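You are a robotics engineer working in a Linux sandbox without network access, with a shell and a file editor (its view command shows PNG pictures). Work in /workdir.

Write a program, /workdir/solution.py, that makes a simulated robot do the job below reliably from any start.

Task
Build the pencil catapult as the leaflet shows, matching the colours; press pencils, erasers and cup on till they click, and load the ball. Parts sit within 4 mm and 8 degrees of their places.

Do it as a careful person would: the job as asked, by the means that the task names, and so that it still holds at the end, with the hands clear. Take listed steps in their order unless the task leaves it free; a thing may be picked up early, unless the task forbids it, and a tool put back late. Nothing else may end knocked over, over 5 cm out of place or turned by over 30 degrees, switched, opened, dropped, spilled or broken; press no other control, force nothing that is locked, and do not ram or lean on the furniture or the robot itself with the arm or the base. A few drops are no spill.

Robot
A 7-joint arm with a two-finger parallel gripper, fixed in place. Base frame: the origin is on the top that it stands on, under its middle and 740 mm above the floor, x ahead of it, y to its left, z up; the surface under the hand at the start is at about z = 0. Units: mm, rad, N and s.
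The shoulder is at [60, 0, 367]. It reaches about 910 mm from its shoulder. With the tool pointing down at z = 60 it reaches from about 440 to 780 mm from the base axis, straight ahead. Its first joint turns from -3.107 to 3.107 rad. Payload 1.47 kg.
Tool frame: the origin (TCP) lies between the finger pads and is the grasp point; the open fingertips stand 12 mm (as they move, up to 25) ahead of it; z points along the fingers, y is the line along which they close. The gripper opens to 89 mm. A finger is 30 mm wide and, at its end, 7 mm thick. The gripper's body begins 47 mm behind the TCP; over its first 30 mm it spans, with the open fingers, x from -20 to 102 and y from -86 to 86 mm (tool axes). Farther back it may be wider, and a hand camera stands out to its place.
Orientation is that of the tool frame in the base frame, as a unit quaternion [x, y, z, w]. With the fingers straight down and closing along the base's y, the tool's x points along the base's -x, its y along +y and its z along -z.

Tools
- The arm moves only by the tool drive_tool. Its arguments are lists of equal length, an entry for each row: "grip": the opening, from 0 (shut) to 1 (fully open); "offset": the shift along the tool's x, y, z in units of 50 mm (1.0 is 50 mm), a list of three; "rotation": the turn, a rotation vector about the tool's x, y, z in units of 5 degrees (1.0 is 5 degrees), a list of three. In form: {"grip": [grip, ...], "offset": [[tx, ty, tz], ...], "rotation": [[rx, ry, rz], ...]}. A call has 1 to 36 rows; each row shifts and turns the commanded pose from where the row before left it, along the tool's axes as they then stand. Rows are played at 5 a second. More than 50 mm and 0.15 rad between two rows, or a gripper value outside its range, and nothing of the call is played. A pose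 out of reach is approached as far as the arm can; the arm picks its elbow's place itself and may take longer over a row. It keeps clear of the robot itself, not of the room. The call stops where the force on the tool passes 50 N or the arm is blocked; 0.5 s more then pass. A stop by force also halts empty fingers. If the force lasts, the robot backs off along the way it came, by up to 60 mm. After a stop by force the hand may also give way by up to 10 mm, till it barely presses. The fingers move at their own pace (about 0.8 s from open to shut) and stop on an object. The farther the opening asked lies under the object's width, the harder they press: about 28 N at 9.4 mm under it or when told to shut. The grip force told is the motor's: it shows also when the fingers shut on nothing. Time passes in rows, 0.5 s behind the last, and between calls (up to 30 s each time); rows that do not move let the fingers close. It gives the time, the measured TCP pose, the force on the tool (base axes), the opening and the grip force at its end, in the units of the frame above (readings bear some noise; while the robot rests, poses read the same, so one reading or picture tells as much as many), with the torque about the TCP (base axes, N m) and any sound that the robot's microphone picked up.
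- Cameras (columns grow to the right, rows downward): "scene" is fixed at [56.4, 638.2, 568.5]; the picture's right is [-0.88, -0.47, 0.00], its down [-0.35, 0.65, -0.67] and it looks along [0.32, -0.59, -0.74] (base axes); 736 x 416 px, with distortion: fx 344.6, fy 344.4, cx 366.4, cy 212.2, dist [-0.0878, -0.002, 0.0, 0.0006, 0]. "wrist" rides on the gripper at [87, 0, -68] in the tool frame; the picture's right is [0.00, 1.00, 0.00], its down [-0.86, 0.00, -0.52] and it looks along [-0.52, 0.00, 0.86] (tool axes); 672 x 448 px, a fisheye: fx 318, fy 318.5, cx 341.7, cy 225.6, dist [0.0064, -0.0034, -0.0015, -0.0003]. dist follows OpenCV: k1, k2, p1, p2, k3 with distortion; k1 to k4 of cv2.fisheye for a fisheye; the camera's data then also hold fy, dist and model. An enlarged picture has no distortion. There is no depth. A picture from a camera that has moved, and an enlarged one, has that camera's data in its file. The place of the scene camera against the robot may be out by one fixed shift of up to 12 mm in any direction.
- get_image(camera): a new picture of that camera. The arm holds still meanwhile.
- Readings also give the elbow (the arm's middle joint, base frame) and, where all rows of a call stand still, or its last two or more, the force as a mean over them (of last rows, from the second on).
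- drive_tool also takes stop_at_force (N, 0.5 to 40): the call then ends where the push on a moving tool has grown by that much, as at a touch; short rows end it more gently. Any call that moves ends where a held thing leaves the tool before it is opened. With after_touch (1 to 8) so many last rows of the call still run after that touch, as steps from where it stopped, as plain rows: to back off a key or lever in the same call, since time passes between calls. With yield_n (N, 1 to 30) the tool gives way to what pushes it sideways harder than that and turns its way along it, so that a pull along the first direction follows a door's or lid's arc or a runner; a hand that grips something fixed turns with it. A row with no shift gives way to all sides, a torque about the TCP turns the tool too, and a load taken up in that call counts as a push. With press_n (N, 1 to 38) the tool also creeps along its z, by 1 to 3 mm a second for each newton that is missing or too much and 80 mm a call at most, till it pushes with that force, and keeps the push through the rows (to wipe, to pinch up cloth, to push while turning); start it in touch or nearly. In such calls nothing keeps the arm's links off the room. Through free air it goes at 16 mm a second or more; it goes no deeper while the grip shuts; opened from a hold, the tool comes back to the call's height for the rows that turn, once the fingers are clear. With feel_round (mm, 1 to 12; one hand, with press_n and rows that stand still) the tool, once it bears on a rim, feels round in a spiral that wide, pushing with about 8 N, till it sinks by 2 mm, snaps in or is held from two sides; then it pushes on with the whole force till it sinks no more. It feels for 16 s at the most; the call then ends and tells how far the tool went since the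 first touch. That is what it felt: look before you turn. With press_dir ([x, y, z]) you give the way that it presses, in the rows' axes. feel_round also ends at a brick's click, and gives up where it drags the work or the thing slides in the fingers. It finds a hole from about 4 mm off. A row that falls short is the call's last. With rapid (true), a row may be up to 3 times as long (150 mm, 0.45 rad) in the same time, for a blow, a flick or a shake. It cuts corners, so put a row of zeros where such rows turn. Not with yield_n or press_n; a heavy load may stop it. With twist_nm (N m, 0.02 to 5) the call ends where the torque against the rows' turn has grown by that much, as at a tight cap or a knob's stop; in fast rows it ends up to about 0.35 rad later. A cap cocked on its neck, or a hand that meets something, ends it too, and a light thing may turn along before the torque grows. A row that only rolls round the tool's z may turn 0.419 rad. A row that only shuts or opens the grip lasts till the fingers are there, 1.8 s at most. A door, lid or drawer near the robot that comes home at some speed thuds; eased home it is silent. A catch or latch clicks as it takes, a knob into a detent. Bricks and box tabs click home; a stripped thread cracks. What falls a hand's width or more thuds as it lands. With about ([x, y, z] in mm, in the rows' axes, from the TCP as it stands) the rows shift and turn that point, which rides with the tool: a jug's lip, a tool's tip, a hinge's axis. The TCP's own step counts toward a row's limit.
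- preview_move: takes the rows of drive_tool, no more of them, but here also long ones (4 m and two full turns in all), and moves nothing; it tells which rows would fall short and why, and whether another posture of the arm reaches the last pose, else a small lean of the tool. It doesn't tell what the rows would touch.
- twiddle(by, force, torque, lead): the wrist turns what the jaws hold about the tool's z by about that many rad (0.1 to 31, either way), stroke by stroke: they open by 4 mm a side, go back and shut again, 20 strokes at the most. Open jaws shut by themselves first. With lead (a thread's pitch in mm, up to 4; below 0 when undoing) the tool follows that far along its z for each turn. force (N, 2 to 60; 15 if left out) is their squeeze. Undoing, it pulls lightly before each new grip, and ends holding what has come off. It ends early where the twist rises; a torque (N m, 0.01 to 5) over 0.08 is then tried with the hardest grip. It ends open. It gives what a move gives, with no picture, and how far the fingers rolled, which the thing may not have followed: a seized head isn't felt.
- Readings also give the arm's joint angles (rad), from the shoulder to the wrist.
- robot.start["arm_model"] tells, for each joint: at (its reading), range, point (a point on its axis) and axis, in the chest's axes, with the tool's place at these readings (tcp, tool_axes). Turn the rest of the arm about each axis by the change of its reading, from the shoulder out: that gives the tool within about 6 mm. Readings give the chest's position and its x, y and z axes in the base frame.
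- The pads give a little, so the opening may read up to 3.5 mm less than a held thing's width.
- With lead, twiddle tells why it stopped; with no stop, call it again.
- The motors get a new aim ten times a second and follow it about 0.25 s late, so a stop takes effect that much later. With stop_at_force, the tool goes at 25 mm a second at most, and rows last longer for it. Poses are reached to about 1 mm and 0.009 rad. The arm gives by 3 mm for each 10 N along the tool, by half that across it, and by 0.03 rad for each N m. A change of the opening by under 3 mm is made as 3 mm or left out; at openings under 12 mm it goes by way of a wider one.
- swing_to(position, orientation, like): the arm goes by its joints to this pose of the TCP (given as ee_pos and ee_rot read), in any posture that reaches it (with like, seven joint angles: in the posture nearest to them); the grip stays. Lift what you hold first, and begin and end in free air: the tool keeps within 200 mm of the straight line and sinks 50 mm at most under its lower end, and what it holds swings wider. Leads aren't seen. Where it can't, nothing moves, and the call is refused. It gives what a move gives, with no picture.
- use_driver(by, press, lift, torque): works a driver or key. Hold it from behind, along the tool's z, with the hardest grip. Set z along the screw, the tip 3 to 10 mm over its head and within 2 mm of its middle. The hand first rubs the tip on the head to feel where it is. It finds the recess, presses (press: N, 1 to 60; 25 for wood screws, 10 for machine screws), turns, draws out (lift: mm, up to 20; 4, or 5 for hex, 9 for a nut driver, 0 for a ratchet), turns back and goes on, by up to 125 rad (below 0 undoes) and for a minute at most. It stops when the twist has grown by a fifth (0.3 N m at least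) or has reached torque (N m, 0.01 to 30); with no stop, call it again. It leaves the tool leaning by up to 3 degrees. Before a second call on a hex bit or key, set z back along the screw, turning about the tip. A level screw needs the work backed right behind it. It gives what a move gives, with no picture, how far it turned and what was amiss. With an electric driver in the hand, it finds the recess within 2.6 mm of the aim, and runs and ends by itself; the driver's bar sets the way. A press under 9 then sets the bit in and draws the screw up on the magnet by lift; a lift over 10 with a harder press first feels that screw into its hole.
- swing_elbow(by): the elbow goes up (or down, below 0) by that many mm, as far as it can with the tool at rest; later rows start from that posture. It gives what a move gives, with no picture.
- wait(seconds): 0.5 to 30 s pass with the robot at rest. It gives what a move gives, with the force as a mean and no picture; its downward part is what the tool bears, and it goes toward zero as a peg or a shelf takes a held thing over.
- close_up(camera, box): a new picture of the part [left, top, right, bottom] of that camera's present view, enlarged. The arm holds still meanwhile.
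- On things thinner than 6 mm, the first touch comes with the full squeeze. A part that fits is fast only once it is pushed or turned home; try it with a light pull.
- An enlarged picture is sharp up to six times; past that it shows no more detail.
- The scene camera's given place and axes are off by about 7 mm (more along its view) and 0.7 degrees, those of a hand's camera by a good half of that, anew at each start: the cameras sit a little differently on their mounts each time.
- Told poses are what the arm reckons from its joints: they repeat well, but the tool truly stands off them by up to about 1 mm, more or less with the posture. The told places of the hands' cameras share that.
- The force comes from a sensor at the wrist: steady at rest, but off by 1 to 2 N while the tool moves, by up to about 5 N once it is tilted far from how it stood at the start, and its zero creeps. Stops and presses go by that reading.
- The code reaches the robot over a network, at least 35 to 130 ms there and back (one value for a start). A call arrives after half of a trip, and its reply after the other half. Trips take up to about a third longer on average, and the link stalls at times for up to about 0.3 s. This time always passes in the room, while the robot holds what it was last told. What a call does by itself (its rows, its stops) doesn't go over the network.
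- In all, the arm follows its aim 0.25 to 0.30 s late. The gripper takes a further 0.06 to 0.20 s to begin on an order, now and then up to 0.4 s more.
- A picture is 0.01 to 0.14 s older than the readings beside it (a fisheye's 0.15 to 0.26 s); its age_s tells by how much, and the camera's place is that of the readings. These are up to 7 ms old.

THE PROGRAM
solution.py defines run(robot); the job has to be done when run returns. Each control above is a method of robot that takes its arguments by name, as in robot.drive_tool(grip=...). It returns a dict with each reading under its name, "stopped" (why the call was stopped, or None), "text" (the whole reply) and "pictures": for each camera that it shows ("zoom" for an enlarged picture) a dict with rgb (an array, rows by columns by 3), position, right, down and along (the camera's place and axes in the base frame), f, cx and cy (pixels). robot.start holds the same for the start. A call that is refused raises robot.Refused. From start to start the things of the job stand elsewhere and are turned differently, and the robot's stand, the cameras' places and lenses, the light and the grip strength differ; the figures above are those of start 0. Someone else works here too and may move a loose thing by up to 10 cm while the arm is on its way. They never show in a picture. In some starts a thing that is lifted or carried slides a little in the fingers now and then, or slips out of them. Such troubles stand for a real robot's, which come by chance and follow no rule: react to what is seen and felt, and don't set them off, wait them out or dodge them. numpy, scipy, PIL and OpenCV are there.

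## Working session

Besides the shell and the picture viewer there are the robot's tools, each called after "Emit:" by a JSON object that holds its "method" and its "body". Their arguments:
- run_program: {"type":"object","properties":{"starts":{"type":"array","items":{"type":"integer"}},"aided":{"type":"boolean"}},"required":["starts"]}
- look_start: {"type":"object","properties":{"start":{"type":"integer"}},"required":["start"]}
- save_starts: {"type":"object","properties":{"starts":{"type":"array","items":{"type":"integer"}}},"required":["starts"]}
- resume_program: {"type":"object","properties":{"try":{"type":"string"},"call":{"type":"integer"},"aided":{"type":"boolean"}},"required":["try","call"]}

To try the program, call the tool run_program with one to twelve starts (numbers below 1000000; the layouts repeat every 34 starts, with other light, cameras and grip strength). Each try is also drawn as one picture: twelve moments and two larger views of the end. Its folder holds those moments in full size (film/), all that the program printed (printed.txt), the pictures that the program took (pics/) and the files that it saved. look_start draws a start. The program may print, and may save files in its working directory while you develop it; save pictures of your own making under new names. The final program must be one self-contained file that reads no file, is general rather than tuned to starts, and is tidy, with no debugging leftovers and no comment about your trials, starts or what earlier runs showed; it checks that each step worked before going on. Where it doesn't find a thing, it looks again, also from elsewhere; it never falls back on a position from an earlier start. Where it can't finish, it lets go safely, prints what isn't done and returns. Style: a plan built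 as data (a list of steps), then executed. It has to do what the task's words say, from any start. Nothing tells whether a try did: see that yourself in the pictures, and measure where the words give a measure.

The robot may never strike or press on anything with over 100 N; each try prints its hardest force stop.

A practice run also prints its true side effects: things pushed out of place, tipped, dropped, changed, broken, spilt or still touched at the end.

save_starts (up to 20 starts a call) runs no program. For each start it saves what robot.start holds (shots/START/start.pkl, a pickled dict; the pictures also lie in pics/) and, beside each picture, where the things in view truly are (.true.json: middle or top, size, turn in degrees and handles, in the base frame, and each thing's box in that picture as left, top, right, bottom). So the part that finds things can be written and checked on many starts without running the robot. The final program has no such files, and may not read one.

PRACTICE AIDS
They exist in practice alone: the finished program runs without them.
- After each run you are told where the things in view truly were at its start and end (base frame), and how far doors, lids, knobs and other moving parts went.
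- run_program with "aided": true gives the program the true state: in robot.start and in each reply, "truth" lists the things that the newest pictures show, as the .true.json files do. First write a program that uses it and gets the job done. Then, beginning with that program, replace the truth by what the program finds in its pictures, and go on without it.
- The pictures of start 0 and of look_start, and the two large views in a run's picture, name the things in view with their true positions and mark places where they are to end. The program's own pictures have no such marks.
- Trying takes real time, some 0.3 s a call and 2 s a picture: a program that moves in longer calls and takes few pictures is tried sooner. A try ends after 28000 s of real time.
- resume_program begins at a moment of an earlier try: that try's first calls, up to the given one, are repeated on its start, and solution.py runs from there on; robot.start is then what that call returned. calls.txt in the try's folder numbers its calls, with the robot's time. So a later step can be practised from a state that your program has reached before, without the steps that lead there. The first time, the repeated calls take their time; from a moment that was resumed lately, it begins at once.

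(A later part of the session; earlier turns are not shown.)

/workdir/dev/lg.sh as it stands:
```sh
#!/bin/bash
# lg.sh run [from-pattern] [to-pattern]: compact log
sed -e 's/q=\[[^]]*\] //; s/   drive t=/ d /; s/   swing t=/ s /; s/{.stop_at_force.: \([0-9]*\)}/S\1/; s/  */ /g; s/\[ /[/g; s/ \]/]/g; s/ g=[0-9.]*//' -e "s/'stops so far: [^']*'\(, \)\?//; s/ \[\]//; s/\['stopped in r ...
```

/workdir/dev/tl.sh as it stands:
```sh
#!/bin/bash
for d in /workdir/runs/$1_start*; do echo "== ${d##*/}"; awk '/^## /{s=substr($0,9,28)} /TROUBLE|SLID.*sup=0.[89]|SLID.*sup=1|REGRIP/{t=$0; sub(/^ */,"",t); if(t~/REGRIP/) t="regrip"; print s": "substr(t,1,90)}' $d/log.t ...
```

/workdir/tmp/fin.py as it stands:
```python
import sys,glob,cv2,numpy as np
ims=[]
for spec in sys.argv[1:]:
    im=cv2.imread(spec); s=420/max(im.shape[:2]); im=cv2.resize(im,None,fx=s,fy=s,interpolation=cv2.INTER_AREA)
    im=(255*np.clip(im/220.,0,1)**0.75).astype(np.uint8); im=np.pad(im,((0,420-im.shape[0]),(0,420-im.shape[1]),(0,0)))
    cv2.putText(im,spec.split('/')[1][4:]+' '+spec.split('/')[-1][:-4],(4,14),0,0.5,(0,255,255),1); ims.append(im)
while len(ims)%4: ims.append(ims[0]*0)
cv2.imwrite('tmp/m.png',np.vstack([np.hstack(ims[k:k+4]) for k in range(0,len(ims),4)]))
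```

Emit:
{"method": "run_program", "body": {"starts": [78,79,80,81,82,83,84,85,86,87,71,74]}}

```text
start 78: the program ran to its end; ended at 823 s after 579 calls; force stops 0; side effects: none; picture: runs/031_start78/film.png
truly, at the start (base frame, mm): black spacer tube middle [456.0, 675.0, 29.0], turned 50.0 degrees; black spacer tube middle [452.0, 62.0, 29.0], turned -62.0 degrees; black spacer tube middle [268.0, 45.0, 29.0], turned -110.0 degrees; black spacer tube middle [279.0, 716.0, 8.0], turned 172.0 degrees; notched bearing block middle [448.0, 393.0, 20.0], turned -81.0 degrees; white keeper bar middle [283.0, 550.0, 24.0], turned -90.0 degrees; notched bearing block middle [358.0, 140.0, 20.0], turned -90.0 degrees; white keeper bar middle [283.0, 140.0, 24.0], turned -90.0 degrees; throwing arm middle [216.0, 349.0, 30.0], turned -90.0 degrees; cork ball middle [441.0, 8.0, 22.0], turned -162.0 degrees; red jumbo pencil middle [428.0, 525.0, 63.0], turned -90.0 degrees; red cap eraser middle [224.0, 54.0, 19.0], turned -109.0 degrees; yellow jumbo pencil middle [428.0, 165.0, 63.0], turned -90.0 degrees; yellow cap eraser middle [236.0, 571.0, 19.0], turned 23.0 degrees; green jumbo pencil middle [428.0, 105.0, 63.0], turned -90.0 degrees; green cap eraser middle [145.0, 547.0, 8.0], turned 99.0 degrees
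truly, at the end (base frame, mm): black spacer tube middle [298.0, 292.0, 47.0], turned -31.0 degrees; black spacer tube middle [368.0, 349.0, 47.0], turned -134.0 degrees; black spacer tube middle [296.0, 349.0, 47.0], turned 165.0 degrees; notched bearing block middle [370.0, 321.0, 74.0], turned -90.0 degrees; white keeper bar middle [297.0, 321.0, 87.0], turned -91.0 degrees; notched bearing block middle [297.0, 321.0, 74.0], turned -89.0 degrees; white keeper bar middle [369.0, 321.0, 87.0], turned -89.0 degrees; throwing arm middle [334.0, 346.0, 80.0], turned -90.0 degrees; cork ball middle [332.0, 432.0, 103.0], turned 121.0 degrees; red cap eraser middle [297.0, 348.0, 111.0], turned 1.0 degrees; yellow cap eraser middle [297.0, 292.0, 111.0], turned -179.0 degrees; green cap eraser middle [369.0, 348.0, 111.0], turned 30.0 degrees; blue cap eraser middle [369.0, 292.0, 111.0], turned 30.0 degrees; orange throwing cup middle [333.0, 432.0, 94.0], turned -57.0 degrees; catapult base middle [333.0, 345.0, 42.0], turned -90.0 degrees; catapult kit board middle [313.0, 345.0, 16.0], turned -90.0 degrees
BUILT 818.0

start 79: the program ran to its end; ended at 669 s after 516 calls; force stops 0; side effects: none; picture: runs/031_start79/film.png
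truly, at the start (base frame, mm): black spacer tube middle [322.0, 691.0, 29.0], turned -4.0 degrees; black spacer tube middle [438.0, 12.0, 29.0], turned -76.0 degrees; black spacer tube middle [403.0, 53.0, 29.0], turned -175.0 degrees; black spacer tube middle [245.0, 720.0, 8.0], turned -67.0 degrees; notched bearing block middle [358.0, 550.0, 20.0], turned -90.0 degrees; white keeper bar middle [283.0, 550.0, 24.0], turned -90.0 degrees; notched bearing block middle [358.0, 140.0, 20.0], turned -90.0 degrees; white keeper bar middle [283.0, 140.0, 24.0], turned -90.0 degrees; throwing arm middle [216.0, 350.0, 30.0], turned -90.0 degrees; cork ball middle [313.0, 12.0, 22.0], turned -38.0 degrees; red jumbo pencil middle [428.0, 525.0, 63.0], turned -90.0 degrees; red cap eraser middle [223.0, 99.0, 19.0], turned 33.0 degrees; yellow jumbo pencil middle [428.0, 165.0, 63.0], turned -90.0 degrees; yellow cap eraser middle [115.0, 556.0, 8.0], turned 153.0 degrees; green jumbo pencil middle [428.0, 105.0, 63.0], turned -90.0 degrees; green cap eraser middle [203.0, 525.0, 30.0], turned -90.0 degrees
truly, at the end (base frame, mm): black spacer tube middle [369.0, 348.0, 47.0], turned -63.0 degrees; black spacer tube middle [297.0, 348.0, 47.0], turned -105.0 degrees; notched bearing block middle [297.0, 320.0, 74.0], turned 91.0 degrees; white keeper bar middle [297.0, 320.0, 87.0], turned -91.0 degrees; notched bearing block middle [369.0, 320.0, 74.0], turned -91.0 degrees; white keeper bar middle [369.0, 321.0, 87.0], turned -90.0 degrees; throwing arm middle [333.0, 345.0, 80.0], turned -90.0 degrees; cork ball middle [334.0, 429.0, 103.0], turned -25.0 degrees; red cap eraser middle [297.0, 348.0, 111.0], turned 14.0 degrees; yellow cap eraser middle [297.0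, 292.0, 111.0], turned 45.0 degrees; green cap eraser middle [369.0, 349.0, 111.0], turned -90.0 degrees; blue cap eraser middle [369.0, 293.0, 111.0], turned 31.0 degrees; orange throwing cup middle [334.0, 431.0, 94.0], turned -168.0 degrees; catapult base middle [333.0, 346.0, 42.0], turned -90.0 degrees; catapult kit board middle [313.0, 345.0, 16.0], turned -90.0 degrees; catapult leaflet middle [576.0, 381.0, 133.0], turned -90.0 degrees
BUILT 664.6

start 80: the program ran to its end; ended at 1031 s after 619 calls; force stops 0; side effects: none; picture: runs/031_start80/film.png
truly, at the start (base frame, mm): black spacer tube middle [374.0, 730.0, 29.0], turned 77.0 degrees; black spacer tube middle [432.0, 171.0, 8.0], turned -90.0 degrees; black spacer tube middle [338.0, 93.0, 29.0], turned 78.0 degrees; black spacer tube middle [345.0, 661.0, 29.0], turned -118.0 degrees; notched bearing block middle [308.0, 600.0, 20.0], turned -90.0 degrees; white keeper bar middle [233.0, 600.0, 24.0], turned -90.0 degrees; notched bearing block middle [308.0, 190.0, 20.0], turned -90.0 degrees; white keeper bar middle [233.0, 190.0, 24.0], turned -90.0 degrees; throwing arm middle [166.0, 400.0, 30.0], turned -90.0 degrees; cork ball middle [246.0, 73.0, 22.0], turned 104.0 degrees; red jumbo pencil middle [378.0, 575.0, 63.0], turned -90.0 degrees; red cap eraser middle [155.0, 124.0, 19.0], turned -124.0 degrees; yellow jumbo pencil middle [378.0, 215.0, 63.0], turned -90.0 degrees; yellow cap eraser middle [188.0, 615.0, 19.0], turned 34.0 degrees; green jumbo pencil middle [378.0, 155.0, 63.0], turned -90.0 degrees; green cap eraser middle [90.0, 538.0, 8.0], turned 102.0 degrees
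truly, at the end (base frame, mm): black spacer tube middle [247.0, 398.0, 47.0], turned -62.0 degrees; black spacer tube middle [248.0, 342.0, 47.0], turned -63.0 degrees; black spacer tube middle [320.0, 398.0, 47.0], turned -134.0 degrees; notched bearing block middle [247.0, 371.0, 74.0], turned 91.0 degrees; white keeper bar middle [248.0, 371.0, 87.0], turned -90.0 degrees; notched bearing block middle [320.0, 371.0, 74.0], turned -91.0 degrees; white keeper bar middle [319.0, 371.0, 87.0], turned -90.0 degrees; throwing arm middle [283.0, 396.0, 80.0], turned -90.0 degrees; cork ball middle [283.0, 480.0, 103.0], turned 132.0 degrees; red cap eraser middle [247.0, 398.0, 111.0], turned 61.0 degrees; yellow cap eraser middle [247.0, 342.0, 111.0], turned 179.0 degrees; green cap eraser middle [319.0, 398.0, 111.0], turned -167.0 degrees; blue cap eraser middle [319.0, 342.0, 111.0], turned 75.0 degrees; orange throwing cup middle [283.0, 481.0, 94.0], turned -129.0 degrees; catapult base middle [283.0, 395.0, 42.0], turned -90.0 degrees; catapult kit board middle [263.0, 395.0, 16.0], turned -90.0 degrees
Trying again (step 7, yellow eraser on its pencil): the yellow eraser is not where it was.
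BUILT 1026.5

start 81: the program ran to its end; ended at 816 s after 558 calls; force stops 0; side effects: none; picture: runs/031_start81/film.png
truly, at the start (base frame, mm): black spacer tube middle [356.0, 574.0, 29.0], turned 35.0 degrees; black spacer tube middle [239.0, -104.0, 29.0], turned 43.0 degrees; black spacer tube middle [371.0, -120.0, 22.0], turned -130.0 degrees; black spacer tube middle [287.0, 578.0, 29.0], turned 80.0 degrees; notched bearing block middle [364.0, 419.0, 20.0], turned -54.0 degrees; white keeper bar middle [283.0, 450.0, 24.0], turned -90.0 degrees; notched bearing block middle [358.0, 40.0, 20.0], turned -90.0 degrees; white keeper bar middle [283.0, 40.0, 24.0], turned -90.0 degrees; throwing arm middle [216.0, 250.0, 30.0], turned -90.0 degrees; cork ball middle [472.0, -112.0, 11.0], turned 49.0 degrees; red jumbo pencil middle [428.0, 425.0, 63.0], turned -90.0 degrees; red cap eraser middle [226.0, 4.0, 19.0], turned 144.0 degrees; yellow jumbo pencil middle [428.0, 65.0, 63.0], turned -90.0 degrees; yellow cap eraser middle [107.0, 464.0, 8.0], turned -74.0 degrees; green jumbo pencil middle [428.0, 5.0, 63.0], turned -90.0 degrees; green cap eraser middle [203.0, 425.0, 30.0], turned -90.0 degrees
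truly, at the end (base frame, mm): black spacer tube middle [368.0, 248.0, 47.0], turned -42.0 degrees; black spacer tube middle [296.0, 249.0, 47.0], turned 7.0 degrees; notched bearing block middle [297.0, 221.0, 74.0], turned -90.0 degrees; white keeper bar middle [297.0, 221.0, 87.0], turned -91.0 degrees; notched bearing block middle [370.0, 221.0, 74.0], turned -90.0 degrees; white keeper bar middle [369.0, 220.0, 87.0], turned -90.0 degrees; throwing arm middle [333.0, 246.0, 80.0], turned -90.0 degrees; cork ball middle [332.0, 330.0, 103.0], turned 71.0 degrees; red cap eraser middle [297.0, 248.0, 111.0], turned 45.0 degrees; yellow cap eraser middle [297.0, 192.0, 111.0], turned 45.0 degrees; green cap eraser middle [369.0, 248.0, 111.0], turned -120.0 degrees; blue cap eraser middle [369.0, 192.0, 111.0], turned 29.0 degrees; orange throwing cup middle [333.0, 332.0, 94.0], turned -175.0 degrees; catapult base middle [333.0, 245.0, 42.0], turned -90.0 degrees; catapult kit board middle [313.0, 245.0, 16.0], turned -90.0 degrees; catapult leaflet middle [583.0, 245.0, 133.0], turned -90.0 degrees
BUILT 810.8

start 82: the program ran to its end; ended at 902 s after 621 calls; force stops 0; side effects: none; picture: runs/031_start82/film.png
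truly, at the start (base frame, mm): black spacer tube middle [423.0, 524.0, 29.0], turned 106.0 degrees; black spacer tube middle [366.0, -149.0, 29.0], turned 139.0 degrees; black spacer tube middle [448.0, -107.0, 29.0], turned 58.0 degrees; black spacer tube middle [453.0, 489.0, 29.0], turned -148.0 degrees; notched bearing block middle [358.0, 400.0, 20.0], turned -90.0 degrees; white keeper bar middle [283.0, 400.0, 24.0], turned -90.0 degrees; notched bearing block middle [326.0, 9.0, 20.0], turned 101.0 degrees; white keeper bar middle [283.0, -10.0, 24.0], turned -90.0 degrees; throwing arm middle [216.0, 200.0, 30.0], turned -90.0 degrees; cork ball middle [280.0, -167.0, 11.0], turned 103.0 degrees; red jumbo pencil middle [428.0, 375.0, 63.0], turned -90.0 degrees; red cap eraser middle [241.0, -128.0, 19.0], turned -36.0 degrees; yellow jumbo pencil middle [428.0, 15.0, 63.0], turned -90.0 degrees; yellow cap eraser middle [242.0, 462.0, 19.0], turned 158.0 degrees; green jumbo pencil middle [428.0, -45.0, 63.0], turned -90.0 degrees; green cap eraser middle [124.0, 392.0, 8.0], turned -92.0 degrees
truly, at the end (base frame, mm): black spacer tube middle [298.0, 199.0, 47.0], turned 19.0 degrees; black spacer tube middle [369.0, 199.0, 47.0], turned -140.0 degrees; notched bearing block middle [298.0, 170.0, 74.0], turned -89.0 degrees; white keeper bar middle [297.0, 171.0, 87.0], turned -90.0 degrees; notched bearing block middle [370.0, 170.0, 74.0], turned -90.0 degrees; white keeper bar middle [369.0, 170.0, 87.0], turned -90.0 degrees; throwing arm middle [333.0, 194.0, 80.0], turned -90.0 degrees; cork ball middle [333.0, 281.0, 103.0], turned 173.0 degrees; red cap eraser middle [297.0, 199.0, 111.0], turned 75.0 degrees; yellow cap eraser middle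 [298.0, 143.0, 111.0], turned 15.0 degrees; green cap eraser middle [369.0, 199.0, 111.0], turned 44.0 degrees; blue cap eraser middle [369.0, 143.0, 111.0], turned 75.0 degrees; orange throwing cup middle [333.0, 280.0, 94.0], turned -171.0 degrees; catapult base middle [333.0, 196.0, 42.0], turned -90.0 degrees; catapult kit board middle [313.0, 195.0, 16.0], turned -90.0 degrees; catapult leaflet middle [577.0, 216.0, 133.0], turned -89.0 degrees
Trying again (step 2, green pencil in its socket): a swing was stopped: the held thing left the tool; the commanded pose is now the measured one.
BUILT 897.3

start 83: the program ran to its end; ended at 816 s after 559 calls; force stops 0; side effects: none; picture: runs/031_start83/film.png
truly, at the start (base frame, mm): black spacer tube middle [860.0, 227.0, 8.0], turned -59.0 degrees; black spacer tube middle [358.0, -270.0, 29.0], turned 117.0 degrees; black spacer tube middle [216.0, -173.0, 22.0], turned -54.0 degrees; black spacer tube middle [817.0, 122.0, 8.0], turned 50.0 degrees; notched bearing block middle [677.0, 171.0, 20.0], turned -135.0 degrees; white keeper bar middle [624.0, 224.0, 24.0], turned -135.0 degrees; notched bearing block middle [617.0, -2.0, 20.0], turned -159.0 degrees; white keeper bar middle [334.0, -66.0, 24.0], turned -135.0 degrees; throwing arm middle [435.0, 130.0, 30.0], turned -135.0 degrees; cork ball middle [308.0, -213.0, 22.0], turned 55.0 degrees; red jumbo pencil middle [709.0, 104.0, 63.0], turned -135.0 degrees; red cap eraser middle [256.0, -47.0, 19.0], turned 23.0 degrees; yellow jumbo pencil middle [455.0, -151.0, 63.0], turned -135.0 degrees; yellow cap eraser middle [649.0, 333.0, 19.0], turned -98.0 degrees; green jumbo pencil middle [412.0, -193.0, 63.0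], turned -135.0 degrees; green cap eraser middle [566.0, 273.0, 19.0], turned 143.0 degrees
truly, at the end (base frame, mm): black spacer tube middle [490.0, 71.0, 47.0], turned -104.0 degrees; black spacer tube middle [452.0, 32.0, 47.0], turned 156.0 degrees; black spacer tube middle [542.0, 20.0, 47.0], turned 135.0 degrees; notched bearing block middle [472.0, 52.0, 74.0], turned -134.0 degrees; white keeper bar middle [472.0, 51.0, 87.0], turned -135.0 degrees; notched bearing block middle [524.0, 0.0, 74.0], turned -135.0 degrees; white keeper bar middle [523.0, 1.0, 87.0], turned -134.0 degrees; throwing arm middle [516.0, 44.0, 80.0], turned -135.0 degrees; cork ball middle [576.0, 106.0, 103.0], turned -139.0 degrees; red cap eraser middle [491.0, 71.0, 111.0], turned -30.0 degrees; yellow cap eraser middle [452.0, 31.0, 111.0], turned 60.0 degrees; green cap eraser middle [542.0, 20.0, 111.0], turned -29.0 degrees; blue cap eraser middle [503.0, -20.0, 111.0], turned 1.0 degrees; orange throwing cup middle [576.0, 104.0, 94.0], turned 147.0 degrees; catapult base middle [515.0, 43.0, 42.0], turned -135.0 degrees; catapult kit board middle [501.0, 58.0, 16.0], turned -135.0 degrees
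BUILT 811.6

start 84: the program ran to its end; ended at 828 s after 554 calls; force stops 0; side effects: none; picture: runs/031_start84/film.png
truly, at the start (base frame, mm): black spacer tube middle [398.0, 624.0, 29.0], turned 85.0 degrees; black spacer tube middle [456.0, 112.0, 29.0], turned -157.0 degrees; black spacer tube middle [315.0, 106.0, 29.0], turned 66.0 degrees; black spacer tube middle [249.0, 733.0, 29.0], turned 10.0 degrees; notched bearing block middle [358.0, 600.0, 20.0], turned -90.0 degrees; white keeper bar middle [283.0, 600.0, 24.0], turned -90.0 degrees; notched bearing block middle [344.0, 205.0, 20.0], turned 103.0 degrees; white keeper bar middle [283.0, 190.0, 24.0], turned -90.0 degrees; throwing arm middle [216.0, 400.0, 30.0], turned -90.0 degrees; cork ball middle [378.0, 47.0, 22.0], turned -64.0 degrees; red jumbo pencil middle [428.0, 575.0, 63.0], turned -90.0 degrees; red cap eraser middle [219.0, 66.0, 19.0], turned -174.0 degrees; yellow jumbo pencil middle [428.0, 215.0, 63.0], turned -90.0 degrees; yellow cap eraser middle [125.0, 656.0, 8.0], turned 112.0 degrees; green jumbo pencil middle [428.0, 155.0, 63.0], turned -90.0 degrees; green cap eraser middle [168.0, 539.0, 19.0], turned -9.0 degrees
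truly, at the end (base frame, mm): black spacer tube middle [369.0, 398.0, 47.0], turned 69.0 degrees; black spacer tube middle [297.0, 399.0, 47.0], turned -76.0 degrees; notched bearing block middle [298.0, 371.0, 74.0], turned 90.0 degrees; white keeper bar middle [298.0, 371.0, 87.0], turned -91.0 degrees; notched bearing block middle [370.0, 371.0, 74.0], turned 90.0 degrees; white keeper bar middle [370.0, 371.0, 87.0], turned -90.0 degrees; throwing arm middle [333.0, 395.0, 80.0], turned -90.0 degrees; cork ball middle [333.0, 480.0, 103.0], turned -137.0 degrees; red cap eraser middle [297.0, 399.0, 111.0], turned 150.0 degrees; yellow cap eraser middle [297.0, 343.0, 111.0], turned 135.0 degrees; green cap eraser middle [369.0, 399.0, 111.0], turned 105.0 degrees; blue cap eraser middle [369.0, 343.0, 111.0], turned -166.0 degrees; orange throwing cup middle [333.0, 481.0, 94.0], turned -103.0 degrees; catapult base middle [333.0, 396.0, 42.0], turned -90.0 degrees; catapult kit board middle [313.0, 395.0, 16.0], turned -90.0 degrees; catapult leaflet middle [578.0, 391.0, 133.0], turned -91.0 degrees
Trying again (step 7, red eraser on its pencil): the red eraser is not where it was.
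BUILT 823.3

start 85: the program ran to its end; ended at 763 s after 541 calls; force stops 0; side effects: none; picture: runs/031_start85/film.png
truly, at the start (base frame, mm): black spacer tube middle [435.0, 549.0, 29.0], turned -116.0 degrees; black spacer tube middle [462.0, -57.0, 29.0], turned 167.0 degrees; black spacer tube middle [278.0, -98.0, 29.0], turned -31.0 degrees; black spacer tube middle [329.0, 613.0, 8.0], turned 179.0 degrees; notched bearing block middle [383.0, 420.0, 20.0], turned 70.0 degrees; white keeper bar middle [283.0, 450.0, 24.0], turned -90.0 degrees; notched bearing block middle [445.0, 145.0, 20.0], turned 69.0 degrees; white keeper bar middle [283.0, 40.0, 24.0], turned -90.0 degrees; throwing arm middle [216.0, 250.0, 30.0], turned -90.0 degrees; cork ball middle [328.0, -52.0, 22.0], turned -143.0 degrees; red jumbo pencil middle [428.0, 425.0, 63.0], turned -90.0 degrees; red cap eraser middle [221.0, -31.0, 19.0], turned -53.0 degrees; yellow jumbo pencil middle [428.0, 65.0, 63.0], turned -90.0 degrees; yellow cap eraser middle [129.0, 543.0, 8.0], turned 91.0 degrees; green jumbo pencil middle [428.0, 5.0, 63.0], turned -90.0 degrees; green cap eraser middle [105.0, 440.0, 8.0], turned 159.0 degrees
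truly, at the end (base frame, mm): black spacer tube middle [369.0, 250.0, 47.0], turned 136.0 degrees; black spacer tube middle [297.0, 248.0, 47.0], turned -151.0 degrees; notched bearing block middle [298.0, 221.0, 74.0], turned 90.0 degrees; white keeper bar middle [297.0, 221.0, 87.0], turned -90.0 degrees; notched bearing block middle [370.0, 222.0, 74.0], turned 90.0 degrees; white keeper bar middle [370.0, 222.0, 87.0], turned 90.0 degrees; throwing arm middle [333.0, 246.0, 80.0], turned -89.0 degrees; cork ball middle [334.0, 333.0, 104.0], turned -95.0 degrees; red cap eraser middle [297.0, 249.0, 111.0], turned 164.0 degrees; yellow cap eraser middle [297.0, 193.0, 111.0], turned 165.0 degrees; green cap eraser middle [369.0, 249.0, 111.0], turned 76.0 degrees; blue cap eraser middle [369.0, 193.0, 111.0], turned 45.0 degrees; orange throwing cup middle [332.0, 331.0, 94.0], turned -160.0 degrees; catapult base middle [333.0, 246.0, 42.0], turned -90.0 degrees; catapult kit board middle [313.0, 245.0, 16.0], turned -90.0 degrees; catapult leaflet middle [586.0, 266.0, 133.0], turned -90.0 degrees
BUILT 758.0

start 86: the program ran to its end; ended at 753 s after 546 calls; force stops 0; side effects: none; picture: runs/031_start86/film.png
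truly, at the start (base frame, mm): black spacer tube middle [341.0, 615.0, 8.0], turned -100.0 degrees; black spacer tube middle [256.0, -120.0, 21.0], turned 36.0 degrees; black spacer tube middle [454.0, -37.0, 29.0], turned 111.0 degrees; black spacer tube middle [387.0, 567.0, 29.0], turned -52.0 degrees; notched bearing block middle [358.0, 450.0, 20.0], turned -90.0 degrees; white keeper bar middle [283.0, 450.0, 24.0], turned -90.0 degrees; notched bearing block middle [358.0, 40.0, 20.0], turned -90.0 degrees; white keeper bar middle [283.0, 40.0, 24.0], turned -90.0 degrees; throwing arm middle [216.0, 250.0, 30.0], turned -90.0 degrees; cork ball middle [383.0, -62.0, 22.0], turned -173.0 degrees; red jumbo pencil middle [428.0, 425.0, 63.0], turned -90.0 degrees; red cap eraser middle [213.0, -39.0, 19.0], turned -84.0 degrees; yellow jumbo pencil middle [428.0, 65.0, 63.0], turned -90.0 degrees; yellow cap eraser middle [224.0, 504.0, 19.0], turned 99.0 degrees; green jumbo pencil middle [428.0, 5.0, 63.0], turned -90.0 degrees; green cap eraser middle [133.0, 428.0, 8.0], turned -63.0 degrees
truly, at the end (base frame, mm): black spacer tube middle [297.0, 247.0, 47.0], turned 75.0 degrees; black spacer tube middle [297.0, 191.0, 47.0], turned -164.0 degrees; black spacer tube middle [368.0, 248.0, 47.0], turned -127.0 degrees; notched bearing block middle [297.0, 220.0, 74.0], turned -89.0 degrees; white keeper bar middle [298.0, 220.0, 87.0], turned -90.0 degrees; notched bearing block middle [369.0, 220.0, 74.0], turned -91.0 degrees; white keeper bar middle [368.0, 221.0, 87.0], turned -90.0 degrees; throwing arm middle [334.0, 245.0, 80.0], turned -90.0 degrees; cork ball middle [331.0, 330.0, 104.0], turned 127.0 degrees; red cap eraser middle [297.0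, 248.0, 111.0], turned 60.0 degrees; yellow cap eraser middle [297.0, 192.0, 111.0], turned 164.0 degrees; green cap eraser middle [369.0, 248.0, 111.0], turned 45.0 degrees; blue cap eraser middle [369.0, 192.0, 111.0], turned 30.0 degrees; orange throwing cup middle [333.0, 330.0, 94.0], turned 137.0 degrees; catapult base middle [333.0, 245.0, 42.0], turned -90.0 degrees; catapult kit board middle [313.0, 245.0, 16.0], turned -90.0 degrees
BUILT 747.9

start 87: the program ran to its end; ended at 775 s after 557 calls; force stops 0; side effects: none; picture: runs/031_start87/film.png
truly, at the start (base frame, mm): black spacer tube middle [362.0, 483.0, 29.0], turned 57.0 degrees; black spacer tube middle [312.0, -42.0, 29.0], turned 75.0 degrees; black spacer tube middle [366.0, -90.0, 29.0], turned 164.0 degrees; black spacer tube middle [322.0, 474.0, 29.0], turned -85.0 degrees; notched bearing block middle [455.0, 347.0, 20.0], turned 101.0 degrees; white keeper bar middle [283.0, 450.0, 24.0], turned -90.0 degrees; notched bearing block middle [371.0, 37.0, 20.0], turned -91.0 degrees; white keeper bar middle [283.0, 40.0, 24.0], turned -90.0 degrees; throwing arm middle [216.0, 249.0, 30.0], turned -90.0 degrees; cork ball middle [307.0, -117.0, 11.0], turned -14.0 degrees; red jumbo pencil middle [428.0, 425.0, 63.0], turned -90.0 degrees; red cap eraser middle [258.0, -92.0, 19.0], turned -69.0 degrees; yellow jumbo pencil middle [428.0, 65.0, 63.0], turned -90.0 degrees; yellow cap eraser middle [195.0, 544.0, 19.0], turned 12.0 degrees; green jumbo pencil middle [428.0, 5.0, 63.0], turned -90.0 degrees; green cap eraser middle [202.0, 398.0, 19.0], turned 159.0 degrees
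truly, at the end (base frame, mm): black spacer tube middle [297.0, 249.0, 47.0], turned 48.0 degrees; black spacer tube middle [370.0, 248.0, 47.0], turned 57.0 degrees; notched bearing block middle [370.0, 221.0, 74.0], turned 90.0 degrees; white keeper bar middle [298.0, 221.0, 87.0], turned -91.0 degrees; notched bearing block middle [298.0, 221.0, 74.0], turned -90.0 degrees; white keeper bar middle [369.0, 221.0, 87.0], turned -89.0 degrees; throwing arm middle [334.0, 246.0, 80.0], turned -90.0 degrees; cork ball middle [334.0, 333.0, 104.0], turned -114.0 degrees; red cap eraser middle [297.0, 248.0, 111.0], turned 135.0 degrees; yellow cap eraser middle [297.0, 192.0, 111.0], turned 45.0 degrees; green cap eraser middle [369.0, 248.0, 111.0], turned 120.0 degrees; blue cap eraser middle [369.0, 192.0, 111.0], turned -75.0 degrees; orange throwing cup middle [333.0, 331.0, 94.0], turned -118.0 degrees; catapult base middle [333.0, 245.0, 42.0], turned -90.0 degrees; catapult kit board middle [313.0, 245.0, 16.0], turned -90.0 degrees; catapult leaflet middle [583.0, 245.0, 133.0], turned -90.0 degrees
BUILT 770.2

start 71: the program ran to its end; ended at 958 s after 694 calls; force stops 0; side effects: none; picture: runs/031_start71/film.png
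truly, at the start (base frame, mm): black spacer tube middle [320.0, 575.0, 8.0], turned -2.0 degrees; black spacer tube middle [417.0, -169.0, 22.0], turned -65.0 degrees; black spacer tube middle [302.0, -77.0, 29.0], turned 63.0 degrees; black spacer tube middle [243.0, 388.0, 29.0], turned -90.0 degrees; notched bearing block middle [350.0, 405.0, 20.0], turned -70.0 degrees; white keeper bar middle [283.0, 400.0, 24.0], turned -90.0 degrees; notched bearing block middle [358.0, -10.0, 20.0], turned -90.0 degrees; white keeper bar middle [283.0, -10.0, 24.0], turned -90.0 degrees; throwing arm middle [216.0, 200.0, 30.0], turned -90.0 degrees; cork ball middle [308.0, -176.0, 11.0], turned -179.0 degrees; red jumbo pencil middle [428.0, 375.0, 63.0], turned -90.0 degrees; red cap eraser middle [194.0, -22.0, 19.0], turned -97.0 degrees; yellow jumbo pencil middle [428.0, 15.0, 63.0], turned -90.0 degrees; yellow cap eraser middle [202.0, 472.0, 19.0], turned -140.0 degrees; green jumbo pencil middle [428.0, -45.0, 63.0], turned -90.0 degrees; green cap eraser middle [151.0, 367.0, 13.0], turned -180.0 degrees
truly, at the end (base frame, mm): black spacer tube middle [369.0, 198.0, 47.0], turned -90.0 degrees; black spacer tube middle [296.0, 198.0, 47.0], turned -179.0 degrees; black spacer tube middle [369.0, 143.0, 47.0], turned -127.0 degrees; notched bearing block middle [297.0, 172.0, 74.0], turned -90.0 degrees; white keeper bar middle [297.0, 172.0, 87.0], turned -91.0 degrees; notched bearing block middle [368.0, 172.0, 74.0], turned 90.0 degrees; white keeper bar middle [368.0, 171.0, 87.0], turned -89.0 degrees; throwing arm middle [332.0, 197.0, 80.0], turned -90.0 degrees; cork ball middle [331.0, 284.0, 104.0], turned -131.0 degrees; red cap eraser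 middle [297.0, 199.0, 111.0], turned 136.0 degrees; yellow cap eraser middle [297.0, 143.0, 111.0], turned 59.0 degrees; green cap eraser middle [369.0, 199.0, 111.0], turned 53.0 degrees; blue cap eraser middle [369.0, 143.0, 111.0], turned 134.0 degrees; orange throwing cup middle [331.0, 282.0, 94.0], turned 98.0 degrees; catapult base middle [333.0, 196.0, 42.0], turned -90.0 degrees; catapult kit board middle [313.0, 195.0, 16.0], turned -90.0 degrees
Trying again (step 3, tube on the red pencil): the tube is nowhere in sight.
Trying again (step 9, ball in the cup): the hand met something on its way in.
BUILT 953.4

start 74: the program ran to its end; ended at 733 s after 540 calls; force stops 0; side effects: none; picture: runs/031_start74/film.png
truly, at the start (base frame, mm): black spacer tube middle [260.0, 671.0, 8.0], turned 63.0 degrees; black spacer tube middle [458.0, 35.0, 29.0], turned -128.0 degrees; black spacer tube middle [457.0, -9.0, 29.0], turned -28.0 degrees; black spacer tube middle [325.0, 586.0, 29.0], turned 167.0 degrees; notched bearing block middle [441.0, 245.0, 20.0], turned 78.0 degrees; white keeper bar middle [283.0, 500.0, 24.0], turned -90.0 degrees; notched bearing block middle [358.0, 90.0, 20.0], turned -90.0 degrees; white keeper bar middle [283.0, 90.0, 24.0], turned -90.0 degrees; throwing arm middle [216.0, 300.0, 30.0], turned -90.0 degrees; cork ball middle [327.0, -20.0, 22.0], turned -152.0 degrees; red jumbo pencil middle [428.0, 475.0, 63.0], turned -90.0 degrees; red cap eraser middle [226.0, 70.0, 19.0], turned 175.0 degrees; yellow jumbo pencil middle [428.0, 115.0, 63.0], turned -90.0 degrees; yellow cap eraser middle [109.0, 561.0, 8.0], turned 147.0 degrees; green jumbo pencil middle [428.0, 55.0, 63.0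], turned -90.0 degrees; green cap eraser middle [110.0, 486.0, 8.0], turned 78.0 degrees
truly, at the end (base frame, mm): black spacer tube middle [297.0, 298.0, 47.0], turned 72.0 degrees; black spacer tube middle [370.0, 243.0, 47.0], turned -135.0 degrees; black spacer tube middle [297.0, 241.0, 47.0], turned -32.0 degrees; black spacer tube middle [370.0, 299.0, 47.0], turned 125.0 degrees; notched bearing block middle [370.0, 271.0, 74.0], turned 90.0 degrees; white keeper bar middle [297.0, 271.0, 87.0], turned -90.0 degrees; notched bearing block middle [297.0, 271.0, 74.0], turned -90.0 degrees; white keeper bar middle [370.0, 271.0, 87.0], turned -90.0 degrees; throwing arm middle [335.0, 296.0, 80.0], turned -90.0 degrees; cork ball middle [334.0, 379.0, 103.0], turned -110.0 degrees; red cap eraser middle [297.0, 298.0, 111.0], turned 105.0 degrees; yellow cap eraser middle [297.0, 242.0, 111.0], turned 150.0 degrees; green cap eraser middle [369.0, 298.0, 111.0], turned 106.0 degrees; blue cap eraser middle [369.0, 242.0, 111.0], turned -59.0 degrees; orange throwing cup middle [335.0, 381.0, 94.0], turned -64.0 degrees; catapult base middle [333.0, 295.0, 42.0], turned -90.0 degrees
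BUILT 728.4
```

```bash
cd /workdir; dev/tl.sh 031 | grep -v regrip; grep -H "^kit\|search v" runs/031_start71/log.txt | cut -c20-260; grep -h "^kit" runs/031_start*/log.txt runs/029_start*/log.txt | sed 's/.*missing//' | sort | uniq -c; W=170 dev/lg.sh 031_start71 "step 9" | grep -v "^ s " | head -50
```

```text
== 031_start71
1 3, tube on the red pencil: TROUBLE the tube is nowhere in sight
1 9, ball in the cup: TROUBLE the hand met something on its way in
== 031_start74
1 3, tube on the green pencil: fit#31 SLID tube v45 sup=0.96 n=46 d=[0.06 1.23 1.51] [-0.12  1.51  0.03]
== 031_start78
== 031_start79
== 031_start80
1 7, yellow eraser on its penc: TROUBLE the yellow eraser is not where it was
1 7, yellow eraser on its penc: fit#146 SLID yellow eraser v109 sup=0.88 n=20 d=[ 1.78 -0.38  0.75] [ 0.47 -0.66 -0.47]
== 031_start81
== 031_start82
1 2, green pencil in its socke: TROUBLE a swing was stopped: the held thing left the tool; the commanded pose is now the m
1 2, green pencil in its socke: TROUBLE the green pencil slipped out of the fingers
== 031_start83
== 031_start84
1 7, red eraser on its pencil: TROUBLE the red eraser is not where it was
== 031_start85
== 031_start86
== 031_start87
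g.txt:  search v[1, 2, 3, 4, 5, 6, 7, 8, 9, 10, 11] 247.3s 
g.txt:  search v[1, 2, 3, 4, 5, 6, 7, 8, 9, 10, 11, 14, 15, 16, 17, 18, 19, 20] 20.1s [('tube', None)]
g.txt:kit [332.73 194.66   0.5 ] [ 6.25  0.8  -7.08] [1.07 1.08 1.08] missing ['tube']
g.txt:  search v[59, 60, 61, 62, 63, 64, 65, 66] 6.0s [('tube', None)]
g.txt:  search v[67, 68, 69, 70, 71, 72, 73, 74] 7.0s [('tube', None)]
g.txt:  search v[75, 76, 77, 78, 79, 80, 81, 82] 11.8s [('tube', [-31.0, -272.0, 29.0])]
      1  ['tube']
     18  []
## step 9, ball in the cup
 plan ball at [-25. -371. 11.] axis [0. 0. 1.] c=5.6 op=37.4 pick z[-0. -0.13 -0.99] place z[-0.13 -0.03 -0.99] x[0.96 0.26 -0.13] held [-5. 0. 20.] 2.4s
 d 919.7 [-8. -333.8 107.7] F=[-0.2 -0.2 -0.3] op=36.8 
 d 922.5 [-24.8 -363.5 88.1] F=[0.2 -0.1 -0.3] op=36.8 
 fit#97 measure ball v[147, 149] sup=0.75/0.73 n=64 d=[0.08 0.1 0.31] [0. 0. 0.] at [-24.92 -370.71 11.3]
 fit#98 measure ball v[147, 149] sup=0.75/0.73 n=64 d=[0.08 0.1 0.31] [0. 0. 0.] at [-24.92 -370.71 11.3]
 d 923.4 [-24.9 -363.5 88.1] F=[0.2 -0.1 -0.1] op=36.8 
 d 926.0 S6 [-25. -363. 48.2] F=[0.1 -0.2 -0.1] op=36.8 
 d 928.2 S6 [-24.5 -362.8 30.4] F=[0.5 -0.2 -0.1] op=36.8 
 d 929.4 [-24.5 -362.8 30.4] F=[0.4 -0.4 -0.3] op=23.0 
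 d 930.8 S20 [-25.4 -362.8 52.] F=[0.3 -0.6 -0.1] op=23.0 
 d 931.6 [-24.7 -363.1 89.8] F=[0.5 -1.2 -0.3] op=23.0 
 fit#99 measure_hold ball v[150] sup=0.64/0.64 n=28 d=[0.17 0.28 0.22] [0. 0. 0.] at [-0.1 84.17 151.1]
 fit#100 measure_hold ball v[150] sup=0.63/0.63 n=28 d=[-0.01 0.26 0.46] [0. 0. 0.] at [-0.31 84.13 150.88]
 fit#101 SLID ball v151 sup=0.62 n=29 d=[0.22 0.41 0.16] [0. 0. 0.]
 fit#102 sight cup v[152] sup=0.79/0.79 n=81 d=[-1.42 0.14 -0.] [-0. 0. -0.] at [-3.3 86.34 79.35]
 d 939.9 [3.8 88.7 159.8] F=[0.5 -0.1 -0.6] op=23.0 
 d 942.1 S6 [4.4 88.4 129.4] F=[-0.1 -0.3 0.5] op=23.0 STOP
 TROUBLE the hand met something on its way in
 d 944.3 S9 [4.3 88.7 170.6] F=[0.3 -0.3 -0.4] op=23.0 
 fit#103 measure_hold ball v[153] sup=0.67/0.67 n=29 d=[-0.03 0.12 -0.16] [0. 0. 0.] at [-0.34 84.05 151.14]
 fit#104 measure_hold ball v[153] sup=0.66/0.66 n=29 d=[0.33 0.16 -0.54] [0. 0. 0.] at [0.07 84.12 151.48]
 fit#105 SLID ball v154 sup=0.60 n=29 d=[-0.07 0.12 -0.13] [0. 0. 0.]
 fit#106 sight cup v[155] sup=0.81/0.81 n=82 d=[-1.38 0.04 -0.] [-0. 0. -0.] at [-3.25 86.24 79.35]
 d 947.4 [4.4 88.1 159.8] F=[0.6 0.1 0.1] op=22.7 
 d 949.7 S6 [4.8 88.5 129.] F=[-0.1 -0.9 3.2] op=22.7 
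 d 950.8 [3.5 88.3 128.1] F=[-0.2 0.1 -0.4] op=30.4 
 d 952.2 [3.2 88.4 172.5] F=[0.3 -0.2 -0.5] op=30.4 
 fit#107 height_over_seat ball v[156] sup=0.56/0.56 n=32 d=[0.15 -1.31 1.32] [0. 0. 0.] at [0.15 83.09 104.02]
 fit#108 height_over_seat cup v[157] sup=0.86/0.86 n=52 d=[-1.04 2.54 2.15] [0.11 -0.52 0.] at [-0.95 86.96 84.05]
== checkpoint 19 call 693 t=953.4
 d 958.0 S10 [3.2 88.2 272.8] F=[0.1 -0.2 -0.6] op=30.4 
real 1799.5461175441742
```

```bash
cd /workdir && tail -75 runs/030_start74/calls.txt | awk '{printf "%s:%s ", $1,$4}'; echo; ls runs/030_start74/pics/*.png | tail -24 | xargs -n1 basename | tr '\n' ' '; python3 tmp/fin.py $(ls runs/030_start74/pics/*.png | tail -26 | head -16)
```

```text
492:swing_to 493:wait 494:close_up 495:swing_to 496:wait 497:close_up 498:swing_to 499:wait 500:get_image 501:swing_to 502:wait 503:get_image 504:swing_to 505:wait 506:get_image 507:swing_to 508:drive_tool 509:close_up 510:drive_tool 511:get_image 512:close_up 513:drive_tool 514:drive_tool 515:drive_tool 516:drive_tool 517:drive_tool 518:drive_tool 519:swing_to 520:wait 521:close_up 522:close_up 523:drive_tool 524:drive_tool 525:drive_tool 526:drive_tool 527:drive_tool 528:drive_tool 529:drive_tool 530:drive_tool 531:drive_tool 532:drive_tool 533:close_up 534:close_up 535:swing_to 536:drive_tool 537:drive_tool 538:drive_tool 539:drive_tool 540:drive_tool 541:close_up 542:swing_to 543:swing_to 544:drive_tool 545:close_up 546:drive_tool 547:get_image 548:close_up 549:drive_tool 550:drive_tool 551:drive_tool 552:drive_tool 553:drive_tool 554:swing_to 555:swing_to 556:wait 557:close_up 558:close_up 559:close_up 560:drive_tool 561:drive_tool 562:drive_tool 563:drive_tool 564:close_up 565:close_up 566:drive_tool 
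516_zoom.png 517_zoom.png 536_zoom.png 539_zoom.png 542_zoom.png 545_wrist.png 548_wrist.png 551_wrist.png 554_zoom.png 556_wrist.png 557_zoom.png 567_zoom.png 568_zoom.png 579_zoom.png 580_zoom.png 587_zoom.png 591_zoom.png 593_wrist.png 594_zoom.png 604_zoom.png 605_zoom.png 606_zoom.png 611_zoom.png 612_zoom.png 
```

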